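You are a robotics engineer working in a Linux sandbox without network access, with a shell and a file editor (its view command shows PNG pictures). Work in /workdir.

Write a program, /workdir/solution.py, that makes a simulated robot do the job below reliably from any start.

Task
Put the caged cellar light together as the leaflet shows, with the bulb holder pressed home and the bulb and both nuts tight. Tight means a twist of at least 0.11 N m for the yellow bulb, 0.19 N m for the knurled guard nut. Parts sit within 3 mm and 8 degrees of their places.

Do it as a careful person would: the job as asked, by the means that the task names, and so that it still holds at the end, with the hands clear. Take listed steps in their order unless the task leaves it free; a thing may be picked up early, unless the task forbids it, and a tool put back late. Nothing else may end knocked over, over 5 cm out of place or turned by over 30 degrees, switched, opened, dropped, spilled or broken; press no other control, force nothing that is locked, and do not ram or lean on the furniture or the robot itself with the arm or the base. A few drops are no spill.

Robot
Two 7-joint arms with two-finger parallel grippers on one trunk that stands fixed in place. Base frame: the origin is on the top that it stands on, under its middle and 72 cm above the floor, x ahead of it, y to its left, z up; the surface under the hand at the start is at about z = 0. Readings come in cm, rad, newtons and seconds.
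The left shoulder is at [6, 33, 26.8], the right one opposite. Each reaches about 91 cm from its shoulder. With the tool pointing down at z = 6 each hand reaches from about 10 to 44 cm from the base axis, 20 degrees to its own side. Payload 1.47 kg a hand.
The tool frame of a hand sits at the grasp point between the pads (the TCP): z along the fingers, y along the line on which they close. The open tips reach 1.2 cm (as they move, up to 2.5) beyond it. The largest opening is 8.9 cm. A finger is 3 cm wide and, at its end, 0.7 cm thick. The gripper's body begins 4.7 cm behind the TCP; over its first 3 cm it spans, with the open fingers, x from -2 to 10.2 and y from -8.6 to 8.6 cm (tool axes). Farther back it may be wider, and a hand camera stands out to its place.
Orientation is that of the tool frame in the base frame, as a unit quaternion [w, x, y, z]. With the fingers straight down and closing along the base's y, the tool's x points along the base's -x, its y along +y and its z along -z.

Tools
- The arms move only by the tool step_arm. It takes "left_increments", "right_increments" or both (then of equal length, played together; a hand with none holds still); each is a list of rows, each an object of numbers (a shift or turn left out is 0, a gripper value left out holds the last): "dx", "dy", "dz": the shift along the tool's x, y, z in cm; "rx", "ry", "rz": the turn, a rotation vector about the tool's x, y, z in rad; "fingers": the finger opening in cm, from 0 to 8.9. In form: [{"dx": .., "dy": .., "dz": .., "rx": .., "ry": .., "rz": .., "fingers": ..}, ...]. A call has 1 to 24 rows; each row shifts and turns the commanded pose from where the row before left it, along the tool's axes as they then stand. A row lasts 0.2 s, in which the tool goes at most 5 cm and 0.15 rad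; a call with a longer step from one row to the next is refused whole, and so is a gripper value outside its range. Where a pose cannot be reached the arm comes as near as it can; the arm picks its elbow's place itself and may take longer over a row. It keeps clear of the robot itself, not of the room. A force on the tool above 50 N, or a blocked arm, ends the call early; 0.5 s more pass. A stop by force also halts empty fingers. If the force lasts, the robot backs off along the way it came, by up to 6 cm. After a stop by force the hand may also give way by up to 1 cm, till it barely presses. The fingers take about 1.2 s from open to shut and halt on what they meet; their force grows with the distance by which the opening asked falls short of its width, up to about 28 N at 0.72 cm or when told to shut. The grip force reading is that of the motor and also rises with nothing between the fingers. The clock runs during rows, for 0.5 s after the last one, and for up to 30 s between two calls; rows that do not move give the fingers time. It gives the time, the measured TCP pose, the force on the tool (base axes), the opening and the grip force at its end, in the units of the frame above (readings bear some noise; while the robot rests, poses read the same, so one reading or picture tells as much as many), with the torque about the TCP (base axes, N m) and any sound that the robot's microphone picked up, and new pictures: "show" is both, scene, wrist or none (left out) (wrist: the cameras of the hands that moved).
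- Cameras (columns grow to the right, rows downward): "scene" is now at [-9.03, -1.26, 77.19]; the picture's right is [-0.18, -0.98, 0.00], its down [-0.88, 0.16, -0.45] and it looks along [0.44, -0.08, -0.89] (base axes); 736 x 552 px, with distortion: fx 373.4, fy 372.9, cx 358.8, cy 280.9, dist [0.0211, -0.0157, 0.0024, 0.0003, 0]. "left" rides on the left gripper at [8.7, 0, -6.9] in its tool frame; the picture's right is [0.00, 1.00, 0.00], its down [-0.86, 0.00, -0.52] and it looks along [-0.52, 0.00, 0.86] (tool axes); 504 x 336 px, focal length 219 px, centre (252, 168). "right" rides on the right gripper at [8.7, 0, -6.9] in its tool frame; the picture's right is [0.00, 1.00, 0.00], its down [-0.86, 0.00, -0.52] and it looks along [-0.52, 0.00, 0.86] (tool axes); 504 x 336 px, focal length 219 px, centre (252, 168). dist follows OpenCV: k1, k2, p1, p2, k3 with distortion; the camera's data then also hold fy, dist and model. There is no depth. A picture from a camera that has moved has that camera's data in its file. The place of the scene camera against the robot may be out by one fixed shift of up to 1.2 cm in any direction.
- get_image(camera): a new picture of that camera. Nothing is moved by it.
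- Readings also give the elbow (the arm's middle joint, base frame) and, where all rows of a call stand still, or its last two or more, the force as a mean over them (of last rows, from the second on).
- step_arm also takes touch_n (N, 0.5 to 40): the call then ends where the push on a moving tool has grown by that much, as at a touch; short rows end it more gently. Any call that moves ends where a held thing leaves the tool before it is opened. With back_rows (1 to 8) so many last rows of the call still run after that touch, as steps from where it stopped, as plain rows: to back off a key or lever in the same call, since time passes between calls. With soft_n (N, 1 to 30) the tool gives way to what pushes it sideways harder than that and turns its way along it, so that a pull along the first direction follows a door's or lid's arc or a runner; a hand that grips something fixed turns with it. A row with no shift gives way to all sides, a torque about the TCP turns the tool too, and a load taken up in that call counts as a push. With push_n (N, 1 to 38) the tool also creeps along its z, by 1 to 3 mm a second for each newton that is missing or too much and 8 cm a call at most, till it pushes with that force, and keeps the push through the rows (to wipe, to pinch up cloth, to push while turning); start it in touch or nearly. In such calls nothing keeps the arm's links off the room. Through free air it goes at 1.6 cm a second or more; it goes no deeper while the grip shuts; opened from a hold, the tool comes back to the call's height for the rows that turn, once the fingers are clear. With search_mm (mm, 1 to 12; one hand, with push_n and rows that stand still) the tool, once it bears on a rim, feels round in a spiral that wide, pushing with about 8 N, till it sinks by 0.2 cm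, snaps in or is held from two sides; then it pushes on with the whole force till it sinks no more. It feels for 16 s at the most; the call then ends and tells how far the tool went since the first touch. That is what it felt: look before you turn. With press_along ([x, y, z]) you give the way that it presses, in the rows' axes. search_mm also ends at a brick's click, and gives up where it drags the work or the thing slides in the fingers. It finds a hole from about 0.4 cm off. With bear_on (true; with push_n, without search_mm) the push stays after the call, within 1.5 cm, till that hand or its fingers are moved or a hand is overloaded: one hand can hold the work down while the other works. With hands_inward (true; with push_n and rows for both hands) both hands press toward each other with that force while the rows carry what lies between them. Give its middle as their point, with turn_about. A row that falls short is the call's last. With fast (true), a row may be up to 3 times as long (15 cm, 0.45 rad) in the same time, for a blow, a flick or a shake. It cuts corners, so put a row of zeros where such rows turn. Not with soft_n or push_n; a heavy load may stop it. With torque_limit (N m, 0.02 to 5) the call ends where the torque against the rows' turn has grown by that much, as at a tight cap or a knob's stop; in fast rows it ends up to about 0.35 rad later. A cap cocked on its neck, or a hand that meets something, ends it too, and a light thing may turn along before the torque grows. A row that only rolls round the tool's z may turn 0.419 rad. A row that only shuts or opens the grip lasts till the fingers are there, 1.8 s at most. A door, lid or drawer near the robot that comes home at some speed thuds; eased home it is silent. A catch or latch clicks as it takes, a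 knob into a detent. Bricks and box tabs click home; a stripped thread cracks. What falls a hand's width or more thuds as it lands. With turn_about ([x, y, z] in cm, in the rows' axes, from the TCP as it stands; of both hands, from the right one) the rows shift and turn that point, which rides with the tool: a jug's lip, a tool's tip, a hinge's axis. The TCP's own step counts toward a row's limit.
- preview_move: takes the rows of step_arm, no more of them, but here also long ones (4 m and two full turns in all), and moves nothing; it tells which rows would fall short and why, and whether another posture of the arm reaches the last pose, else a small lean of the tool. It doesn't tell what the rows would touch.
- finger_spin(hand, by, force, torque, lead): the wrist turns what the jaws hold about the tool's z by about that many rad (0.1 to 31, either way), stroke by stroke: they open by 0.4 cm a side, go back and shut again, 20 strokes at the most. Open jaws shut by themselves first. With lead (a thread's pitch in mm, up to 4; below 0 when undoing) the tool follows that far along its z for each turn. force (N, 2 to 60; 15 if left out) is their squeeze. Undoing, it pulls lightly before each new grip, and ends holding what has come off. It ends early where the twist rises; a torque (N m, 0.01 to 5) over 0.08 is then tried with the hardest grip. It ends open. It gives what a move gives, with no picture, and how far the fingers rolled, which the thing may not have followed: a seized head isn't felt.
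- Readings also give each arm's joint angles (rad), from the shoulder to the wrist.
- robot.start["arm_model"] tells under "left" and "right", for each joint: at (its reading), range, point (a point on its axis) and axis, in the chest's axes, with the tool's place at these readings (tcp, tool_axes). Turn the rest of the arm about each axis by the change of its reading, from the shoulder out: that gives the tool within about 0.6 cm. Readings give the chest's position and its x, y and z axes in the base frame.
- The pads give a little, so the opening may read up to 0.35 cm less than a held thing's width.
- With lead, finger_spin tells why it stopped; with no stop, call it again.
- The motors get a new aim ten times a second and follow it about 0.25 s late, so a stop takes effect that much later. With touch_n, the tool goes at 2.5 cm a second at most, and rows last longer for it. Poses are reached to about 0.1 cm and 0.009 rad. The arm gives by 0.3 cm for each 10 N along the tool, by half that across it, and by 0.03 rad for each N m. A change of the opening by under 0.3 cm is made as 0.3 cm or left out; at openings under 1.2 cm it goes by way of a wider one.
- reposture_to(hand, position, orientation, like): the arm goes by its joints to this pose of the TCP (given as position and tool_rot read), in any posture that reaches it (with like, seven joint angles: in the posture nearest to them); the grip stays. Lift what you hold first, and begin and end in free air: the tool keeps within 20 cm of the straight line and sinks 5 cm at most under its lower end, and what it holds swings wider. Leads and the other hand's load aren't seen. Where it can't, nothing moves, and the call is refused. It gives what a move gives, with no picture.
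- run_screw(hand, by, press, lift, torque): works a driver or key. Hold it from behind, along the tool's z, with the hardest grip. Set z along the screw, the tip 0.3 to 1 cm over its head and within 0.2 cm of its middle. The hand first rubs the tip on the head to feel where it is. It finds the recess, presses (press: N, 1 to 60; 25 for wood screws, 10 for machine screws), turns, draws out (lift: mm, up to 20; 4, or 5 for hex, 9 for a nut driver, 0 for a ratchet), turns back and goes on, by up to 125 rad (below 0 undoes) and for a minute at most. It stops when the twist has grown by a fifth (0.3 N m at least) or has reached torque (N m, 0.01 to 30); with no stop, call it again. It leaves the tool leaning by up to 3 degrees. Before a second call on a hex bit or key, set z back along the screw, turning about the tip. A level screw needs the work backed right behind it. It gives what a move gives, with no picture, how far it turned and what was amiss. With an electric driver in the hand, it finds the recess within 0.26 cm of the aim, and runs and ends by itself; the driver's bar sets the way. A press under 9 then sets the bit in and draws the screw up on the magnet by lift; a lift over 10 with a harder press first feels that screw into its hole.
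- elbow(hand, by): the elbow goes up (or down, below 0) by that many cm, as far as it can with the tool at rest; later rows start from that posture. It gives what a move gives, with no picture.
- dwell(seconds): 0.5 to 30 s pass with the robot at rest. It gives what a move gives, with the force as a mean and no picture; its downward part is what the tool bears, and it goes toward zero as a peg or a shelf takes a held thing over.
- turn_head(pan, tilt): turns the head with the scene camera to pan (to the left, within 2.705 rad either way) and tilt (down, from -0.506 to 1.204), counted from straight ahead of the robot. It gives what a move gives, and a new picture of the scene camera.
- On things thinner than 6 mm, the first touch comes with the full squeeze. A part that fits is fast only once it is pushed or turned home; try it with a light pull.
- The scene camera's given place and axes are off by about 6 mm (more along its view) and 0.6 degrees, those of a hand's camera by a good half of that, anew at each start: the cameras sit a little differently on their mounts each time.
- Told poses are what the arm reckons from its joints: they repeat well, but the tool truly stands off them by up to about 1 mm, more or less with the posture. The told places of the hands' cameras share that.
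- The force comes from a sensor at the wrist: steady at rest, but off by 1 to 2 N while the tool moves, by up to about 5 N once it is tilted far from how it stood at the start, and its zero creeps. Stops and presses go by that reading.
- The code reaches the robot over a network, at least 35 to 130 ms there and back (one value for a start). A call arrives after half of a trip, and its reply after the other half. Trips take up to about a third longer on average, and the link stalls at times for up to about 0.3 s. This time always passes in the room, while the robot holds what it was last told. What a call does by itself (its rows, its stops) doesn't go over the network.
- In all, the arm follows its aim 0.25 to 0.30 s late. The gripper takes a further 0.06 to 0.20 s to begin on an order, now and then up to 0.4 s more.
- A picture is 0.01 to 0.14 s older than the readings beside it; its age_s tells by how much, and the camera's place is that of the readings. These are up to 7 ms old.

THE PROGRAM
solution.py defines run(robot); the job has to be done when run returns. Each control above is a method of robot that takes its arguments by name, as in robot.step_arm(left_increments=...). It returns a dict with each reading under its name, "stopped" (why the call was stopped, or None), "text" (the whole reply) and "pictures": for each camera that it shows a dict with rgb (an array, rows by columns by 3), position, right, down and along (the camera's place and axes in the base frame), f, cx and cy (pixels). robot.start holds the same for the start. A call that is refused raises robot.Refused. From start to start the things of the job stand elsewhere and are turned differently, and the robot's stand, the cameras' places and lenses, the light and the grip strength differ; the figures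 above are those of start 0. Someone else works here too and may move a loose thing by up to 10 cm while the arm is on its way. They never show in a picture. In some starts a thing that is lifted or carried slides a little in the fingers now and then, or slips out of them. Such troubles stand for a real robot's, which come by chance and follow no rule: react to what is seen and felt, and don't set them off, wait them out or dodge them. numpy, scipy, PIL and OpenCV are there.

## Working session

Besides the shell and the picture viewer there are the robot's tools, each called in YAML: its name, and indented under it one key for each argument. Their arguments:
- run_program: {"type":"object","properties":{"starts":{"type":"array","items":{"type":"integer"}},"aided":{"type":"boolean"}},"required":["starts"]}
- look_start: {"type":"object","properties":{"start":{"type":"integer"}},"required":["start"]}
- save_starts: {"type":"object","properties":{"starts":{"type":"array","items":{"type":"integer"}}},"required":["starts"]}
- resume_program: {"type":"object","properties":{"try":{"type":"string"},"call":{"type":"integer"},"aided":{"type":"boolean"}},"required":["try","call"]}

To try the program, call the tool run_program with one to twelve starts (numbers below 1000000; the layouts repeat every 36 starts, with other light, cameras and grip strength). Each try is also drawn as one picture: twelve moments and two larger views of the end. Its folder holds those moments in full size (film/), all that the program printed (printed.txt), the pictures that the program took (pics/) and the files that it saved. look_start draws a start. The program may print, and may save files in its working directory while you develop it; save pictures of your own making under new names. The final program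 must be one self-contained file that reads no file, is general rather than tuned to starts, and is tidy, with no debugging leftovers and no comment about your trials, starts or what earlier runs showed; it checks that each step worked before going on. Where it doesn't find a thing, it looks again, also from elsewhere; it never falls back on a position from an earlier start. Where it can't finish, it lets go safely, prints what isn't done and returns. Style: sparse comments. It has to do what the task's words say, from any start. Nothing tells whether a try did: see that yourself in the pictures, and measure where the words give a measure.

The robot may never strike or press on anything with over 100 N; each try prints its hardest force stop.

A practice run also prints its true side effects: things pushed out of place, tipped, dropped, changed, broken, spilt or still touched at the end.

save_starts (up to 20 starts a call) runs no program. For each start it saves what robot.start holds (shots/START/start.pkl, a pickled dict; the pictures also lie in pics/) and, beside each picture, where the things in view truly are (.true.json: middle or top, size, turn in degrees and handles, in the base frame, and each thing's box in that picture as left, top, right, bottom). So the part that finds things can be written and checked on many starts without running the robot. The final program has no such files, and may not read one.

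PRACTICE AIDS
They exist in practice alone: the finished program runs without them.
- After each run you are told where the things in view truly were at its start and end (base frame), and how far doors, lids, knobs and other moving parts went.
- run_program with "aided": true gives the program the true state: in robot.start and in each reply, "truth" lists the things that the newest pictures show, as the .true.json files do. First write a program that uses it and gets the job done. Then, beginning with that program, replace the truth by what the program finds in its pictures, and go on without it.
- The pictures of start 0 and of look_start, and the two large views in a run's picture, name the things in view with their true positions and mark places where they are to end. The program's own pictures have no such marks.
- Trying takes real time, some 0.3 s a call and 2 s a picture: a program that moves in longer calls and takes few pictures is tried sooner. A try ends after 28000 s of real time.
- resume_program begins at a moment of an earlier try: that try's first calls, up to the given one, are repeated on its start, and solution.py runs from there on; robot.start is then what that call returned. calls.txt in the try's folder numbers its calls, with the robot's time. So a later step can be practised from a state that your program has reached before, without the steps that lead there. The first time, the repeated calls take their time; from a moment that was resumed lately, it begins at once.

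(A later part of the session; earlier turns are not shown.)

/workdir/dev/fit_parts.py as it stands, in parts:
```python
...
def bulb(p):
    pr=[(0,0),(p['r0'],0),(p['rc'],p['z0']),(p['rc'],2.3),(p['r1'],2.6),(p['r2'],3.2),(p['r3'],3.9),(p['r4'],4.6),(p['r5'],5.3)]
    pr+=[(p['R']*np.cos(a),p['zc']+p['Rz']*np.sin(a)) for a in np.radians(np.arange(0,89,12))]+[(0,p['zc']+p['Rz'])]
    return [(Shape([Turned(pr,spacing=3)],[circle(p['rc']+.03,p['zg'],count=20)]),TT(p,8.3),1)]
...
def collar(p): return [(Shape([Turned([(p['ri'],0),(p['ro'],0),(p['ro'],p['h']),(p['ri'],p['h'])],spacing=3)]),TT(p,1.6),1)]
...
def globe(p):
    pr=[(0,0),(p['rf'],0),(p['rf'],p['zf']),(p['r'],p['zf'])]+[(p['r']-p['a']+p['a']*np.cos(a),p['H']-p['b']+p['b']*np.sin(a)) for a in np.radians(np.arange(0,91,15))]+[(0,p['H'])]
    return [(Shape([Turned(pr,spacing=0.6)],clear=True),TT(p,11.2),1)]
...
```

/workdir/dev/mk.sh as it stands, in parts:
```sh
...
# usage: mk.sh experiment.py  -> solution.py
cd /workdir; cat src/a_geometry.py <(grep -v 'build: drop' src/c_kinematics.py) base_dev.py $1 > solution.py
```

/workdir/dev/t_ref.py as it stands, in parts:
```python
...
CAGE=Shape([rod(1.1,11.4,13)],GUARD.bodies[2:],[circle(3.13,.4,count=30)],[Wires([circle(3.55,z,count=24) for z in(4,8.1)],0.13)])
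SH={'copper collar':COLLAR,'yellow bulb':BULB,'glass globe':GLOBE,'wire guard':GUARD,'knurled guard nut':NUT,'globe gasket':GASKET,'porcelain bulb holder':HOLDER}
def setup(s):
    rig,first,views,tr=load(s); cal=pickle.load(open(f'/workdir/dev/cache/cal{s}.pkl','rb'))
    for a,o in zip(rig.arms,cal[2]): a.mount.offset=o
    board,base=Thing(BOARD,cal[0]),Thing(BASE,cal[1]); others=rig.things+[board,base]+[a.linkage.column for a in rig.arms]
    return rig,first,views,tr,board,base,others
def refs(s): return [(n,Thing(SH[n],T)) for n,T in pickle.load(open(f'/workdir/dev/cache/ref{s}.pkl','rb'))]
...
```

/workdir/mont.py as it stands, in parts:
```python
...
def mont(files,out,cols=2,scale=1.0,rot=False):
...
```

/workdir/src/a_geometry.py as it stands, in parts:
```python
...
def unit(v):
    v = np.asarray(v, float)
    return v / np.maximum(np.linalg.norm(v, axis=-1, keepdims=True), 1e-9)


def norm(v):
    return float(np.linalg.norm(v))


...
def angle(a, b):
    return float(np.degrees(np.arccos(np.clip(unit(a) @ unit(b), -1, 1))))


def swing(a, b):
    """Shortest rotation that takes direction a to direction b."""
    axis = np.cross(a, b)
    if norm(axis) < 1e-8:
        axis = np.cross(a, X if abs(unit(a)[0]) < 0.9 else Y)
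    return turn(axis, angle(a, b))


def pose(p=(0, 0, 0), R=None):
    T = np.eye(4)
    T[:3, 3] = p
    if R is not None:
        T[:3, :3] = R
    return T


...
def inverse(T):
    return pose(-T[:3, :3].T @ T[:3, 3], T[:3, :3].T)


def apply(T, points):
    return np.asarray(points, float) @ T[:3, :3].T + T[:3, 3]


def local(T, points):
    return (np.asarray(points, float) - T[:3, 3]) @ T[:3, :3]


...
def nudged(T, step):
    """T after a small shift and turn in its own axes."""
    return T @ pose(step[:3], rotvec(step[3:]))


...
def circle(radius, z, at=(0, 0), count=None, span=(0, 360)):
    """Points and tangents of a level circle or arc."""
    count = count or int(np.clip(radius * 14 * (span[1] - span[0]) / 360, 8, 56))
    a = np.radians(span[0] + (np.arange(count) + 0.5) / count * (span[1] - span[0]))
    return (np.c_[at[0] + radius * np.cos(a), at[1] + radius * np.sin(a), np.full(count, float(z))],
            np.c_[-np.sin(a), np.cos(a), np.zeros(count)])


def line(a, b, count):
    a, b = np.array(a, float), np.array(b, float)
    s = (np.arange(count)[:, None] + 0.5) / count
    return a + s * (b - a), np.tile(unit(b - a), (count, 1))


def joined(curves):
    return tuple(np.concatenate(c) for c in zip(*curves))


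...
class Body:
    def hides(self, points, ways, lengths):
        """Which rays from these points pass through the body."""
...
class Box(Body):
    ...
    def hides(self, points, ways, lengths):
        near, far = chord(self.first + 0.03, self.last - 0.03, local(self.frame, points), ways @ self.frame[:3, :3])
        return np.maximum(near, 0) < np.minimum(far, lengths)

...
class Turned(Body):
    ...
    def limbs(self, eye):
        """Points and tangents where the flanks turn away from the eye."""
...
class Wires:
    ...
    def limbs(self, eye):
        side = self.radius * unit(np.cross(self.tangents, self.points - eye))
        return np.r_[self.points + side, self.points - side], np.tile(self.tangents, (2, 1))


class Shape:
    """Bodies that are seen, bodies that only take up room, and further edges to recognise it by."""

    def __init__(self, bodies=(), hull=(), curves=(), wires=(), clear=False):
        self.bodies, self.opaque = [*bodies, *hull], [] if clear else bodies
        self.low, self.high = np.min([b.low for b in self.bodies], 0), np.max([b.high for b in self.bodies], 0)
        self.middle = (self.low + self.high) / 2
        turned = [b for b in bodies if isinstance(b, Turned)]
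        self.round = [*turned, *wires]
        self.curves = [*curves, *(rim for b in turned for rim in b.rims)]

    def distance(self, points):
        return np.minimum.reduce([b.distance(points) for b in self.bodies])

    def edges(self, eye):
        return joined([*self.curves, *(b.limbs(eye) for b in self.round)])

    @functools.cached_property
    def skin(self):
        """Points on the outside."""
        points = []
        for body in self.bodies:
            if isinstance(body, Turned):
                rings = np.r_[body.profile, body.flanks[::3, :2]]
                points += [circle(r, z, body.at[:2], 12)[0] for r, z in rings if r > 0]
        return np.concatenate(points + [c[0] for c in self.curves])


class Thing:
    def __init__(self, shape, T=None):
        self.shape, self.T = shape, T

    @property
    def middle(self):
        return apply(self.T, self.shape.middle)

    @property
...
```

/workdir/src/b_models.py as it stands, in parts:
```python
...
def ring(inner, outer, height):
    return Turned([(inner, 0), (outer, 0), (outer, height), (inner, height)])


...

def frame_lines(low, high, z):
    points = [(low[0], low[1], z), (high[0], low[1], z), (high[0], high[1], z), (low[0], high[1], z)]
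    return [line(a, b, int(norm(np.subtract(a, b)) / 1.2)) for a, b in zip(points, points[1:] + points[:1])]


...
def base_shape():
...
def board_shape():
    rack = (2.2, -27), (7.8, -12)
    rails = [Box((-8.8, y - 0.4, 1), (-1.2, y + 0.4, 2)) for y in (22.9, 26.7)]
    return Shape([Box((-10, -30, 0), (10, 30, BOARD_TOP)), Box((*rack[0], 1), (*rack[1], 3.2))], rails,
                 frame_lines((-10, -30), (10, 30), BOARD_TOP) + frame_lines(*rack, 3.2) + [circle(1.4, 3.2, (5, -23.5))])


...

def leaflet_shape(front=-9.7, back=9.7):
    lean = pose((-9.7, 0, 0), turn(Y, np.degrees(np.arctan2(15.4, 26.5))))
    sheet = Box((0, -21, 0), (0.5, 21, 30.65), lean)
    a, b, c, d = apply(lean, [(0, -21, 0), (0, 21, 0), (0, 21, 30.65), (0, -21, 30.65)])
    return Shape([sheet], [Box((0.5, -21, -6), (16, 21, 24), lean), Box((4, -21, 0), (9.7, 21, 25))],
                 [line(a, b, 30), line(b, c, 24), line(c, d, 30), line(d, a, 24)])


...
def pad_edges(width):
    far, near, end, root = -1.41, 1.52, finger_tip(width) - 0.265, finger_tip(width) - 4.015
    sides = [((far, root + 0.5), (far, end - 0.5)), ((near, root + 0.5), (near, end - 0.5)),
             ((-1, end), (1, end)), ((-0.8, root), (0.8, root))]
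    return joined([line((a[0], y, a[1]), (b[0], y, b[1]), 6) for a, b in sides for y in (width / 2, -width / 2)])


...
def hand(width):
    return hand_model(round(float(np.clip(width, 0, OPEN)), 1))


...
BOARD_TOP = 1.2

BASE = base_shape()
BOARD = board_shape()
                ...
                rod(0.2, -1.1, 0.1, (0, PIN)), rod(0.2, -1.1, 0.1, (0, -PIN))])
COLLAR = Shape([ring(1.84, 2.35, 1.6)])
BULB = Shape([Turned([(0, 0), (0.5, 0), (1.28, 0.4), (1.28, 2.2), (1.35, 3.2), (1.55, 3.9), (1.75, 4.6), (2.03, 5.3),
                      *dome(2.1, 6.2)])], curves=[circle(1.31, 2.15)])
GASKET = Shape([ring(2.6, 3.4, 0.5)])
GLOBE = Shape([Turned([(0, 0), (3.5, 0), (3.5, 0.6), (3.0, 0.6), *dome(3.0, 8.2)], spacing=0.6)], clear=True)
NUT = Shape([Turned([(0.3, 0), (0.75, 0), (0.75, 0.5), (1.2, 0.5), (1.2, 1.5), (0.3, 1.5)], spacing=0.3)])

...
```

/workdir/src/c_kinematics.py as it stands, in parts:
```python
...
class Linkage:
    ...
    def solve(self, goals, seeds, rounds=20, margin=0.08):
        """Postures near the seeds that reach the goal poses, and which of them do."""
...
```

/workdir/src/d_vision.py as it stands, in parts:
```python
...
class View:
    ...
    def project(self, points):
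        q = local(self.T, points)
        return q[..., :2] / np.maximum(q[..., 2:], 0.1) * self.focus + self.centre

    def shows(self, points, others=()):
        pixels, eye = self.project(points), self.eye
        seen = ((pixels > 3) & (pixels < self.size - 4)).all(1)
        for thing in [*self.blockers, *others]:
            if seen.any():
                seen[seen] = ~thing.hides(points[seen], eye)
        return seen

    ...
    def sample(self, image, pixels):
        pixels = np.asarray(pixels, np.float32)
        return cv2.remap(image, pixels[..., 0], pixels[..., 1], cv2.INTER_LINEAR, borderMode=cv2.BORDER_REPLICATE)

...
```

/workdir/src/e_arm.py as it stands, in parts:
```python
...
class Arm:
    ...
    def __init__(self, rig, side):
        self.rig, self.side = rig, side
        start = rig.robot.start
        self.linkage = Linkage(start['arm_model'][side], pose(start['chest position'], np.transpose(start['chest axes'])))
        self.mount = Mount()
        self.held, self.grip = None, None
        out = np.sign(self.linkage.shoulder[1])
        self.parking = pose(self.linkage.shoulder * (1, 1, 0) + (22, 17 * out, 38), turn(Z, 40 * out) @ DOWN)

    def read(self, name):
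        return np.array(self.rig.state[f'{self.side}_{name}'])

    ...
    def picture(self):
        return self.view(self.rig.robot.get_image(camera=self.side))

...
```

View /tmp/o.png

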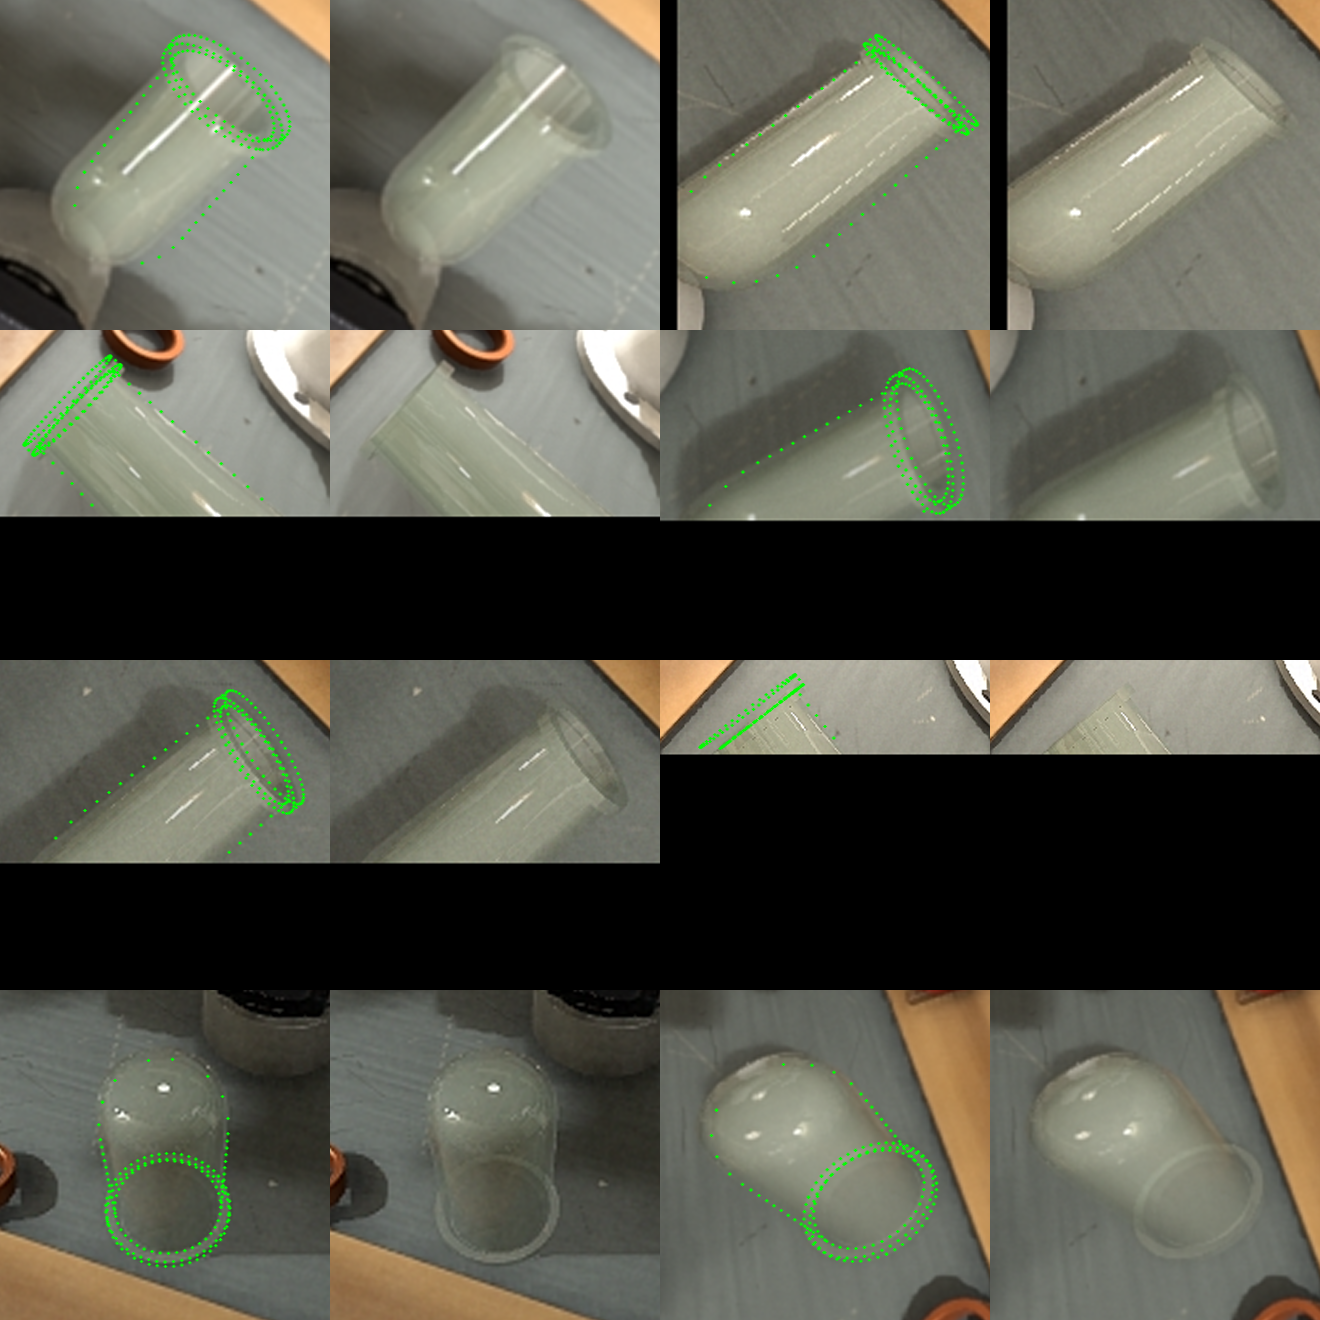

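```bash
cd /workdir/dev; cat > t_col.py <<'EOF'
from t_ref import *
D={}; TAB=[]
for s in range(36):
    rig,first,views,tr,board,base,others=setup(s); R=refs(s); allt=others+[t for n,t in R]
    g=np.array(list(itertools.product(np.arange(-22,20,.7),np.arange(-33,36,.7),[0.02])))
    onb=(abs(g[:,0])<9.3)&(abs(g[:,1])<29.3); offb=(abs(g[:,0])>11)|(abs(g[:,1])>31)
    tab=apply(board.T,g[offb]); wood=apply(board.T,g[onb]+(0,0,1.2))
    for v in views:
        im=cv2.GaussianBlur(v.rgb.astype(np.float32),(0,0),1.0)
        def col(p,oth): 
            p=p[v.shows(p,oth)]
            return v.sample(im,v.project(p)[None])[0] if len(p) else np.zeros((0,3))
        t=col(tab,allt[1:]); ref=np.median(np.log(t+8)-np.log(t[:,1:2]+8),0); lum=np.median(t[:,1]); TAB.append(np.r_[s,ref,lum])
        def add(n,c): 
            l=np.log(c+8); D.setdefault(n,[]).append(np.c_[(l-l[:,1:2]-ref)[:,[0,2]],c[:,1]/lum,c.max(1),np.full(len(c),s)])
        add('table',t[::5]); add('wood',col(wood,allt[1:])[::3])
        for n,th in R:
            if n=='glass globe': p=np.c_[np.random.uniform(-1.5,1.5,(40,2)),np.random.uniform(3,9,40)]
            elif n=='yellow bulb': p=np.c_[np.random.uniform(-1,1,(40,2)),np.random.uniform(4.5,7,40)]
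            elif n=='knurled guard nut': p=np.r_[circle(.7,1.2,count=30)[0]]
            elif n=='copper collar': p=circle(2.1,1.2,count=40)[0]
            elif n=='globe gasket': p=circle(3,.4,count=40)[0]
            elif n=='wire guard': p=np.r_[circle(3.6,.4,count=30)[0],circle(.4,12.5)[0]]
            else: p=circle(1.6,2.,count=40)[0]
            add(n,col(apply(th.T,p),[t for t in allt[1:] if t is not th]))
D={k:np.concatenate(v) for k,v in D.items()}; pickle.dump(D,open('/tmp/col.pkl','wb'))
TAB=np.array(TAB); print(TAB.mean(0),TAB.std(0),TAB.min(0),TAB.max(0))
for k,v in D.items(): print('%-22s'%k,*[np.percentile(v[:,i],[5,25,50,75,95]) for i in range(3)])
ims=[]
for k,v in D.items():
    H=np.histogram2d(v[:,1],v[:,0],bins=(165,165),range=((-1.3,.35),(-.3,1.35)))[0]; im=cv2.applyColorMap((255*(H/H.max())**.35).astype(np.uint8),cv2.COLORMAP_INFERNO)
    im=cv2.resize(im,None,fx=2.4,fy=2.4,interpolation=cv2.INTER_NEAREST)
    for a in np.arange(-1.2,1.3,.2): 
        cv2.line(im,(int((a+.3)*240),0),(int((a+.3)*240),400),(90,90,90) if abs(a)>.01 else (255,255,255)); cv2.line(im,(0,int((a+1.3)*240)),(400,int((a+1.3)*240)),(90,90,90) if abs(a)>.01 else (255,255,255))
    cv2.putText(im,k,(90,390),0,.6,(0,255,0)); ims.append(im)
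mont.mont(ims,'/tmp/o.png',3)
EOF
OMP_NUM_THREADS=1 python t_col.py
```

```text
[ 17.5   -0.02   0.    -0.06 128.39] [10.39  0.04  0.    0.03 18.13] [ 0.   -0.32  0.   -0.11 91.13] [ 35.     0.02   0.     0.11 192.82]
table                  [-0.01 -0.01  0.    0.01  0.07] [-0.09 -0.02  0.    0.01  0.02] [0.54 0.87 1.   1.14 1.38]
wood                   [0.11 0.23 0.28 0.31 0.36] [-0.42 -0.38 -0.33 -0.23 -0.09] [0.51 0.92 1.11 1.31 1.67]
copper collar          [0.22 0.51 0.59 0.64 0.72] [-0.61 -0.49 -0.42 -0.34 -0.12] [0.3  0.49 0.63 0.76 1.09]
yellow bulb            [0.02 0.07 0.18 0.28 0.34] [-1.18 -0.99 -0.82 -0.55 -0.14] [0.67 1.05 1.54 1.81 2.09]
glass globe            [-0.03 -0.    0.01  0.01  0.07] [-0.16 -0.11 -0.08 -0.06 -0.04] [0.76 0.97 1.14 1.31 1.47]
wire guard             [0.06 0.08 0.09 0.11 0.14] [-0.12 -0.09 -0.07 -0.06 -0.03] [0.75 0.94 1.06 1.18 1.51]
knurled guard nut      [0.02 0.08 0.24 0.28 0.31] [-0.8  -0.74 -0.64 -0.34  0.02] [0.77 1.08 1.3  1.6  1.9 ]
globe gasket           [0.84 1.03 1.15 1.2  1.23] [-0.29 -0.24 -0.22 -0.2  -0.15] [0.3  0.4  0.44 0.48 0.58]
porcelain bulb holder  [0.03 0.06 0.14 0.21 0.37] [-0.68 -0.23 -0.13 -0.02  0.02] [0.36 0.74 1.09 1.62 1.91]
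```

View /tmp/o.png

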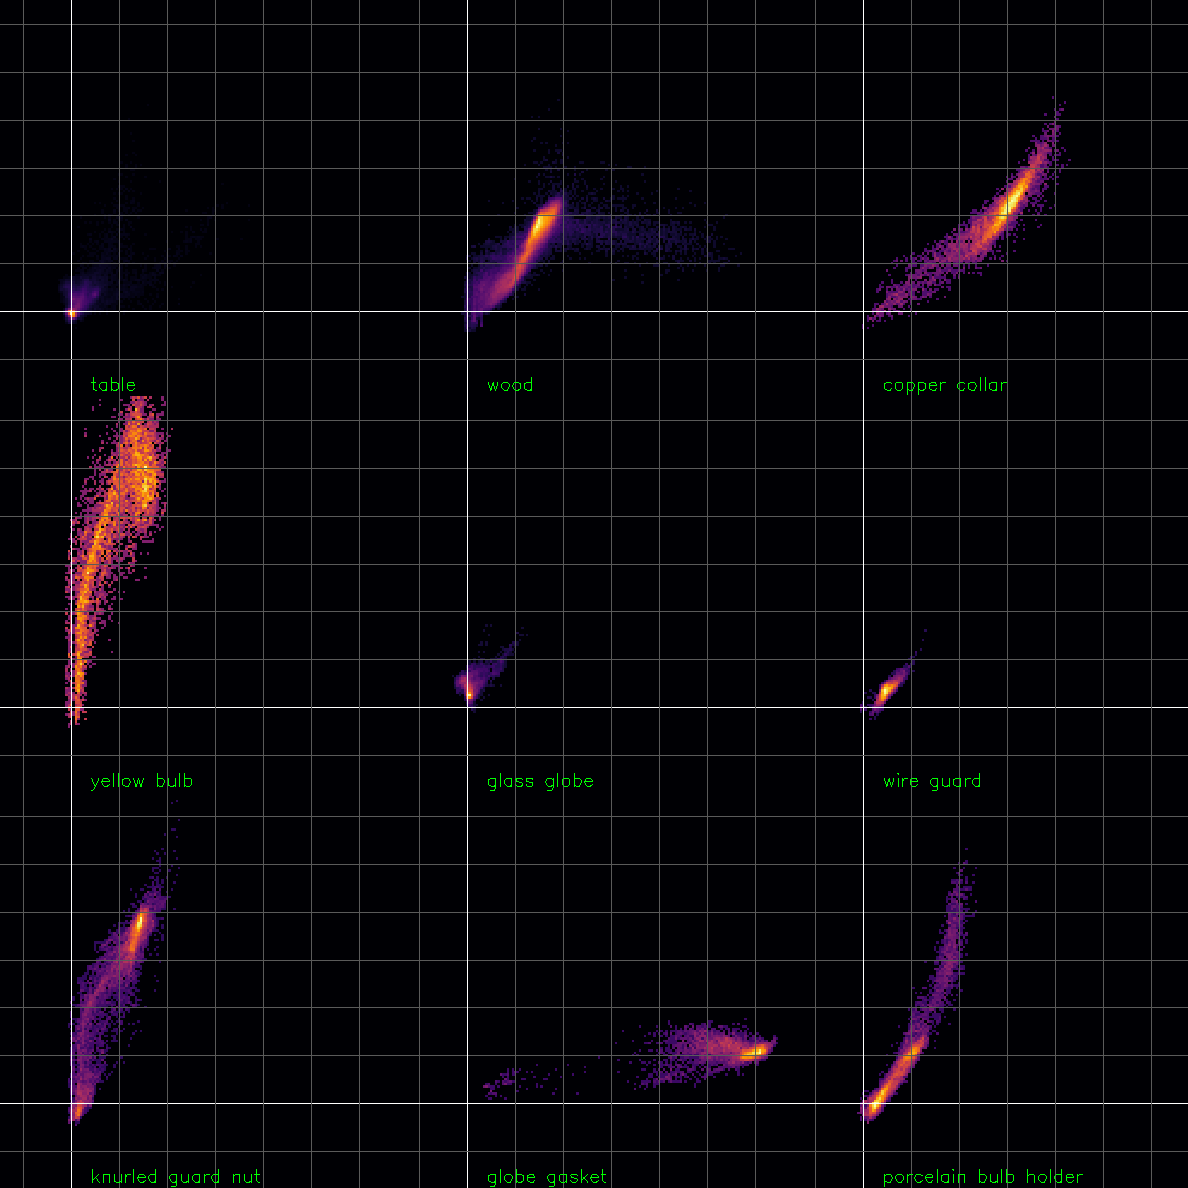

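```bash
cd /workdir/dev; cat > t_tint.py <<'EOF'
from t_ref import *
ims=[]
for s,ks in ((0,(1,3,6)),(33,(1,3,6)),(25,(1,3,6)),(4,(1,3,6))):
    rig,first,views,tr,board,base,others=setup(s)
    for k in ks:
        v=views[k]; l=np.log(cv2.GaussianBlur(v.rgb.astype(np.float32),(0,0),1.2)+8)
        y=2.2*l[...,1]-1.2*l[...,0]-l[...,2]; y-=np.median(y)
        im=cv2.applyColorMap(np.clip(128+np.arcsinh(y/.06)*55,0,255).astype(np.uint8),cv2.COLORMAP_TURBO)
        ims.append(im[::-1,::-1])
mont.mont(ims,'/tmp/o.png',3)
EOF
python t_tint.py
```

```text
(no output)
```

View /tmp/o.png

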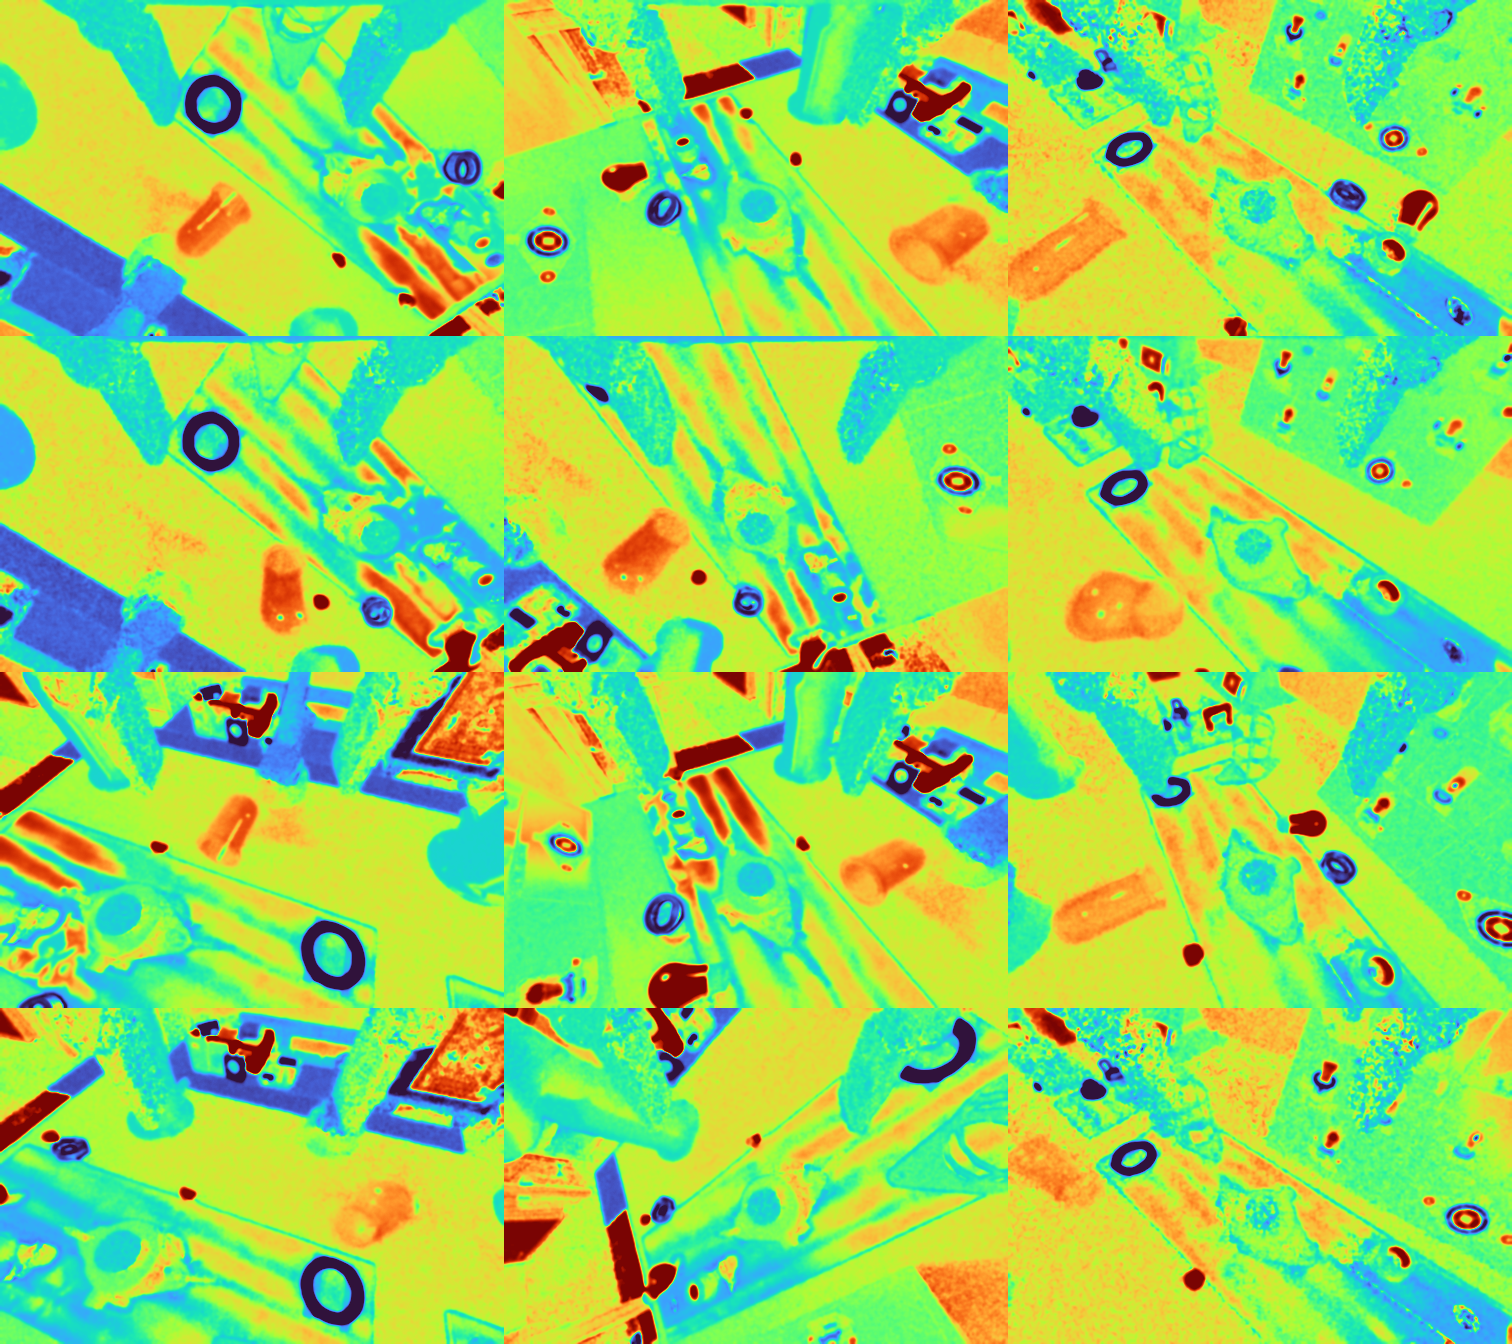

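```bash
cd /workdir
python - <<'EOF'
import re
p='src/a_geometry.py'; t=open(p).read()
old=t[t.index('class Shape:'):t.index('class Thing:')]
new='''class Shape:
    """Bodies that are seen, bodies that only take up room, and further edges and a colour to recognise it by."""

    def __init__(self, bodies=(), hull=(), curves=(), wires=(), clear=False, colour=None, paint=()):
        self.bodies, self.opaque, self.clear = [*bodies, *hull], [] if clear else bodies, clear
        self.low, self.high = np.min([b.low for b in self.bodies], 0), np.max([b.high for b in self.bodies], 0)
        self.middle = (self.low + self.high) / 2
        turned = [b for b in bodies if isinstance(b, Turned)]
        self.round = [*turned, *wires]
        self.curves = [*curves, *(rim for b in turned for rim in b.rims)]
        self.colour, self.paint = colour, joined(paint)[0] if paint else None

    def distance(self, points):
        return np.minimum.reduce([b.distance(points) for b in self.bodies])

    def edges(self, eye):
        return joined([*self.curves, *(b.limbs(eye) for b in self.round)])

    def halo(self, eye):
        """Points that are seen just outside the outline."""
        ways = circle(1, 0, count=16)[0] @ swing(Z, eye - self.middle).T
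        return self.skin[(self.skin @ ways.T).argmax(0)] + 0.7 * ways

    @functools.cached_property
    def skin(self):
        """Points on the outside."""
        points = []
        for body in self.bodies:
            if isinstance(body, Turned):
                rings = np.r_[body.profile, body.flanks[::3, :2]]
                points += [circle(r, z, body.at[:2], 12)[0] for r, z in rings if r > 0]
        return np.concatenate(points + [c[0] for c in self.curves])


'''
t=t.replace(old,new); open(p,'w').write(t)

p='src/b_models.py'; t=open(p).read()
t=t.replace("def leaflet_shape(front=-9.7, back=9.7):","def leaflet_shape():")
t=t.replace('''def frame_lines(''','''def bands(*rings):
    return [circle(radius, z, count=10) for radius, z in rings]


def frame_lines(''')
t=t.replace('''                 frame_lines((-10, -30), (10, 30), BOARD_TOP) + frame_lines(*rack, 3.2) + [circle(1.4, 3.2, (5, -23.5))])''',
'''                 frame_lines((-10, -30), (10, 30), BOARD_TOP) + frame_lines(*rack, 3.2) + [circle(1.4, 3.2, (5, -23.5))],
                 colour=WOOD, paint=[line((x, -29, BOARD_TOP), (x, 29, BOARD_TOP), 12) for x in (-8, 8.5)])''')
t=t.replace('''BASE = base_shape()''','''# Ranges of redness and of yellow-green tint against the table's grey, and how soft their limits are.
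WOOD = (0.14, 0.42), (-0.14, 0.2), 0.06
COPPER = (0.42, 0.8), (-0.55, -0.08), 0.08
RED = (0.7, 9), (-9, -0.5), 0.2
YELLOW = (-0.2, 0.5), (0.2, 9), 0.14
GLASS = (-0.1, 0.15), (0.035, 0.22), 0.04

BASE = base_shape()''')
t=t.replace("COLLAR = Shape([ring(1.84, 2.35, 1.6)])","COLLAR = Shape([ring(1.84, 2.35, 1.6)], colour=COPPER, paint=bands((2.1, 0.4), (2.1, 1.2)))")
t=t.replace("curves=[circle(1.31, 2.15)])","curves=[circle(1.31, 2.15)],\n             colour=YELLOW, paint=bands((0.8, 3.3), (1.2, 4.8), (1.4, 6.9)))")
t=t.replace("GASKET = Shape([ring(2.6, 3.4, 0.5)])","GASKET = Shape([ring(2.6, 3.4, 0.5)], colour=RED, paint=[circle(3.0, 0.25, count=20)])")
t=t.replace("spacing=0.6)], clear=True)","spacing=0.6)], clear=True,\n              colour=GLASS, paint=bands((2.1, 2), (2.1, 4.5), (2.1, 7), (1.8, 9.3)))")
t=t.replace("(0.3, 1.5)], spacing=0.3)])","(0.3, 1.5)], spacing=0.3)],\n            colour=YELLOW, paint=bands((0.8, 1.0), (0.45, 0.4)))")
open(p,'w').write(t)
EOF
cat > src/d_vision.py <<'EOF'
from c_kinematics import *  # build: drop

BINS = 8


class Mount:
    """How a camera really sits on its hand, against what is told, and how it renders the table's grey."""
    SLACK = 0.35, 0.35, 0.7, 0.006, 0.006, 0.006

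    def __init__(self):
        self.offset, self.grey = np.zeros(6), (0.0, 0.0)


class View:
    """A picture, with the parts of the robot that stood in its way."""

    def __init__(self, shot, mount, tool, width, blockers):
        self.rgb, self.mount, self.tool, self.width = np.asarray(shot['rgb']), mount, tool, width
        self.blockers = [Thing(hand(width)[0], tool), *blockers]
        self.image = cv2.GaussianBlur(self.rgb.astype(np.float32), (0, 0), 0.7)
        red, green, blue = cv2.split(np.log(cv2.GaussianBlur(self.image, (0, 0), 0.9) + 8))
        self.hues = np.dstack([red - green, 2.2 * green - 1.2 * red - blue])
        u, _, v = np.linalg.svd(np.array([shot['right'], shot['down'], shot['along']]).T)
        self.told, self.focus = pose(shot['position'], u @ v), shot['f']
        self.centre, self.size = np.array([shot['cx'], shot['cy']]) - 0.5, np.array(self.rgb.shape[1::-1])
        self.maps = {}

    @property
    def T(self):
        return nudged(self.told, self.mount.offset)

    @property
    def eye(self):
        return self.T[:3, 3]

    @functools.cached_property
    def glass_image(self):
        """The picture with its tint brought out, in which glass has an outline and shadows have little."""
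        return np.dstack([0.5 * self.image, 250 * np.clip(self.hues[..., 1] - self.mount.grey[1], -0.04, 0.14)])

    def project(self, points):
        q = local(self.T, points)
        return q[..., :2] / np.maximum(q[..., 2:], 0.1) * self.focus + self.centre

    def shows(self, points, others=()):
        pixels, eye = self.project(points), self.eye
        seen = ((pixels > 3) & (pixels < self.size - 4)).all(1)
        for thing in [*self.blockers, *others]:
            if seen.any() and thing.T is not None:
                seen[seen] = ~thing.hides(points[seen], eye)
        return seen

    def normals(self, points, tangents):
        return unit(self.project(points + 0.01 * tangents) - self.project(points))[:, ::-1] * (1, -1)

    def outline(self, thing, others):
        """The edge points of a thing that are in sight, and their normals in the picture."""
        points, tangents = thing.edges(self.eye)
        seen = self.shows(points, [thing, *(t for t in others if t is not thing)])
        return points[seen], self.normals(points[seen], tangents[seen])

    def pad_outline(self):
        points, tangents = pad_edges(self.width)
        points = apply(self.tool, points)
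        return points, self.normals(points, tangents @ self.tool[:3, :3].T)

    def sample(self, image, pixels):
        pixels = np.asarray(pixels, np.float32)
        return cv2.remap(image, pixels[..., 0], pixels[..., 1], cv2.INTER_LINEAR, borderMode=cv2.BORDER_REPLICATE)

    def nearest_edges(self, points, normals, reach, glass=False):
        """How far along each normal the likeliest edge lies, and how clear it is."""
        steps = np.arange(-reach - 1, reach + 1.01, 0.5)
        lines = self.project(points)[:, None] + steps[:, None] * normals[:, None]
        aside = 1.2 * normals[:, None, ::-1] * (1, -1)
        left, middle, right = (self.sample(self.glass_image if glass else self.image, lines + k * aside)
                               for k in (-1, 0, 1))
        profile = (left + middle + right) / 3
        slope = np.linalg.norm(profile[:, 2:] - profile[:, :-2], axis=2)
        skew = np.linalg.norm(right - left, axis=2)[:, 2:-2] / 2.4
        before, here, after = slope[:, :-2], slope[:, 1:-1], slope[:, 2:]
        strength = np.maximum(here - 1.5 * skew - (0.7 if glass else 1.5), 0)
        strength = (here >= before) * (here > after) * strength / (strength + (2 if glass else 5))
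        best = np.arange(len(points)), (strength * np.exp(-(steps[2:-2] / reach) ** 2 * 1.4)).argmax(1)
        bend = np.minimum(before - 2 * here + after, -1e-6)[best]
        return steps[2:-2][best[1]] + np.clip(0.25 * (before - after)[best] / bend, -0.25, 0.25), strength[best]

    def edge_map(self, spread, glass):
        """For each direction, how much more of an edge there is near each pixel than in other directions."""
        if (spread, glass) not in self.maps:
            image = 1.5 * self.glass_image if glass else self.image
            du, dv = (cv2.Sobel(image, -1, *order) / 8 for order in ((1, 0), (0, 1)))
            double = (du ** 2 - dv ** 2 + 2j * du * dv).sum(2)
            slope, direction = np.sqrt(np.abs(double)), np.angle(double) / 2
            grid = np.dstack(np.meshgrid(*map(np.arange, self.size)))
            across = np.dstack([np.cos(direction), np.sin(direction)])
            crest = (slope >= self.sample(slope, grid + across)) & (slope >= self.sample(slope, grid - across))
            strength = np.maximum(slope - 2.5, 0)
            strength = crest * strength / (strength + 4)
            disc = cv2.getStructuringElement(cv2.MORPH_ELLIPSE, (2 * spread + 1,) * 2)
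            maps = []
            for k in range(BINS):
                aligned = strength * np.maximum(np.cos(2 * (direction - np.pi * k / BINS)), 0) ** 3
                maps.append(cv2.GaussianBlur(cv2.dilate(aligned.astype(np.float32), disc), (0, 0), 0.5 * spread))
            self.maps[spread, glass] = np.pad(maps - 0.6 * np.mean(maps, 0), ((0, 0), (1, 1), (1, 1))).astype(np.float16)
        return self.maps[spread, glass]

    def colour_map(self, colour):
        if (colour, self.mount.grey) not in self.maps:
            hues, (low, high) = self.hues - self.mount.grey, np.transpose(colour[:2])
            inside = np.minimum(hues - low, high - hues).min(2)
            self.maps[colour, self.mount.grey] = np.pad(np.clip(0.5 + inside / colour[2], 0, 1), 1)[None].astype(np.float16)
        return self.maps[colour, self.mount.grey]

    def answers(self, maps, layers, points, shifts):
        """The mean of the maps at the points, for each shift of them."""
        T = self.T
        a, b = local(T, points).T.astype(np.float32), (shifts @ T[:3, :3]).T.astype(np.float32)
        scale = np.float32(self.focus) / np.maximum(a[2] + b[2, :, None], 1)
        u, v = (np.clip((a[k] + b[k, :, None]) * scale + np.float32(self.centre[k] + 1.5), 0, self.size[k] + 1)
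                .astype(np.int32) for k in (0, 1))
        return maps.take((layers * maps.shape[1] + v) * maps.shape[2] + u).mean(1, dtype=np.float32)

    def edge_answers(self, thing, shifts, spread, count=48):
        points, tangents = thing.edges(self.eye)
        some = np.linspace(0, len(points) - 1, min(len(points), 2 * count)).astype(int)
        some = some[~thing.hides(points[some], self.eye)]
        some = some[::max(1, round(len(some) / count))]
        normals = self.normals(points[some], tangents[some])
        bins = np.round(np.arctan2(normals[:, 1], normals[:, 0]) / np.pi * BINS).astype(np.int32) % BINS
        return self.answers(self.edge_map(spread, thing.shape.clear), bins, points[some], shifts)

    def colour_answers(self, thing, shifts):
        """How much more of its colour there is on the thing than around it."""
        shape, maps = thing.shape, self.colour_map(thing.shape.colour)
        return (self.answers(maps, 0, apply(thing.T, shape.paint), shifts)
                - self.answers(maps, 0, apply(thing.T, shape.halo(local(thing.T, self.eye))), shifts))


class Unknown:
    """Things whose common pose is to be fitted: how far it may be off along and about the axes of a frame."""

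    def __init__(self, things, slack, frame=None):
        self.things, self.slack = things, np.array(slack, float)
        self.frame = pose(things[0].middle) if frame is None else frame
        self.starts, self.step = [inverse(self.frame) @ thing.T for thing in things], np.zeros(6)

    def update(self, change):
        self.step += change
        for thing, start in zip(self.things, self.starts):
            thing.T = nudged(self.frame, self.step) @ start


def fit(unknowns, views, others=(), reaches=(5, 4, 3, 2, 2), calibrate=False):
    """Moves the things, and on request the camera mounts, until their edges lie on those in the pictures."""
    mounts = list(dict.fromkeys(view.mount for view in views)) if calibrate else []
    targets = [(i, thing) for i, unknown in enumerate(unknowns) for thing in unknown.things]
    others = list(dict.fromkeys([*others, *(thing for _, thing in targets)]))
    first_mount, first_view = 6 * len(unknowns), 6 * (len(unknowns) + len(mounts))
    slack = np.concatenate([*(u.slack for u in unknowns), *[Mount.SLACK] * len(mounts), np.full(3 * len(views), 0.03)])
    for reach in reaches:
        rows, misses, weights = [], [], []
        for (i, thing), (j, view) in itertools.product(targets + [(0, None)] * calibrate, enumerate(views)):
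            points, normals = view.outline(thing, others) if thing else view.pad_outline()
            if len(points) < 4:
                continue
            miss, weight = view.nearest_edges(points, normals, reach, thing and thing.shape.clear)
            T = view.T
            q = local(T, points)
            pull = np.c_[normals, -(normals * q[:, :2]).sum(1) / q[:, 2]] * view.focus / q[:, 2:]
            J = np.zeros((len(points), len(slack)))
            if thing:
                frame, step = unknowns[i].frame, unknowns[i].step
                own = pull @ T[:3, :3].T @ frame[:3, :3]
                J[:, 6 * i:6 * i + 6] = np.c_[own, np.cross(local(frame, points) - step[:3], own)]
                J[:, first_view + 3 * j:first_view + 3 * j + 3] = pull
            if calibrate:
                k = first_mount + 6 * mounts.index(view.mount)
                J[:, k:k + 6] = -np.c_[pull, np.cross(q, pull)]
            rows.append(J), misses.append(miss), weights.append(weight)
        if not rows:
            return
        J, miss, weight = map(np.concatenate, (rows, misses, weights))
        now = np.concatenate([*(u.step for u in unknowns), *(m.offset for m in mounts), np.zeros(3 * len(views))])
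        change = np.zeros(len(slack))
        for _ in range(5):
            trust = weight / (1 + ((miss - J @ change) / (0.3 * reach)) ** 2) / (0.5 * reach) ** 2
            change = np.linalg.solve(J.T @ (J * trust[:, None]) + np.diag(slack ** -2),
                                     J.T @ (trust * miss) - now / slack ** 2)
        for i, unknown in enumerate(unknowns):
            unknown.update(change[6 * i:6 * i + 6])
        for k, mount in enumerate(mounts):
            mount.offset = mount.offset + change[first_mount + 6 * k:first_mount + 6 * k + 6]


def agreement(thing, views, others=()):
    """The share of the thing's visible edges that the pictures bear out."""
    found, count = 0.0, 15
    for view in views:
        points, normals = view.outline(thing, others)
        if len(points):
            miss, strength = view.nearest_edges(points, normals, 2, thing.shape.clear)
            found, count = found + (strength * np.exp(-miss ** 2 / 1.5)).sum(), count + len(points)
    return found / count


def contrast(thing, views, others=()):
    """The share of the thing that shows its colour, less that of its surroundings."""
    others, found, count = [t for t in others if t is not thing], 0.0, 0.2
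    for view in views:
        seen = view.shows(apply(thing.T, thing.shape.paint), others).mean() ** 2
        found, count = found + seen * view.colour_answers(thing, np.zeros((1, 3)))[0], count + seen
    return found / count


def likeness(thing, views, others=()):
    edges = agreement(thing, views, others)
    return (edges + 0.7 * contrast(thing, views, others)) / 2 if thing.shape.colour else edges


def sweep(shape, R, places, views, sights, spread):
    """How well the shape matches the pictures in attitude R with its middle at each of the places."""
    total, seen = np.zeros(len(places)), np.full(len(places), 0.7)
    _, tiles = np.unique(np.floor(places[:, :2] / 14) @ (100, 1), return_inverse=True)
    for tile in range(tiles.max() + 1):
        index = np.flatnonzero(tiles == tile)
        middle = places[index].mean(0)
        model = Thing(shape, pose(middle - R @ shape.middle, R))
        for view, sight in zip(views, sights):
            chosen = index[sight[index]]
            if len(chosen):
                total[chosen] += view.edge_answers(model, places[chosen] - middle, spread)
                if shape.colour:
                    total[chosen] += 0.5 * view.colour_answers(model, places[chosen] - middle)
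                seen[chosen] += 1
    return total / seen
EOF
grep -n "Unknown(" dev/t_*.py | head
```

```text
dev/t_cal.py:8:    U=lambda:[Unknown(t,(1,1,.01,.001,.001,.03),t.T) for t in(board,base)]
dev/t_find.py:32:            fit([Unknown(t,(1,1,.5,.3,.3,.3))],views,others,(spread+1,spread,3,2,2))
dev/t_ref.py:23:                t=Thing(shape,pose(p-R@shape.middle,R)); fit([Unknown(t,(.2,.2,.15,.1,.1,.1))],views,others,(3,3,2,2)); res.append((agreement(t,views,others),t))
```

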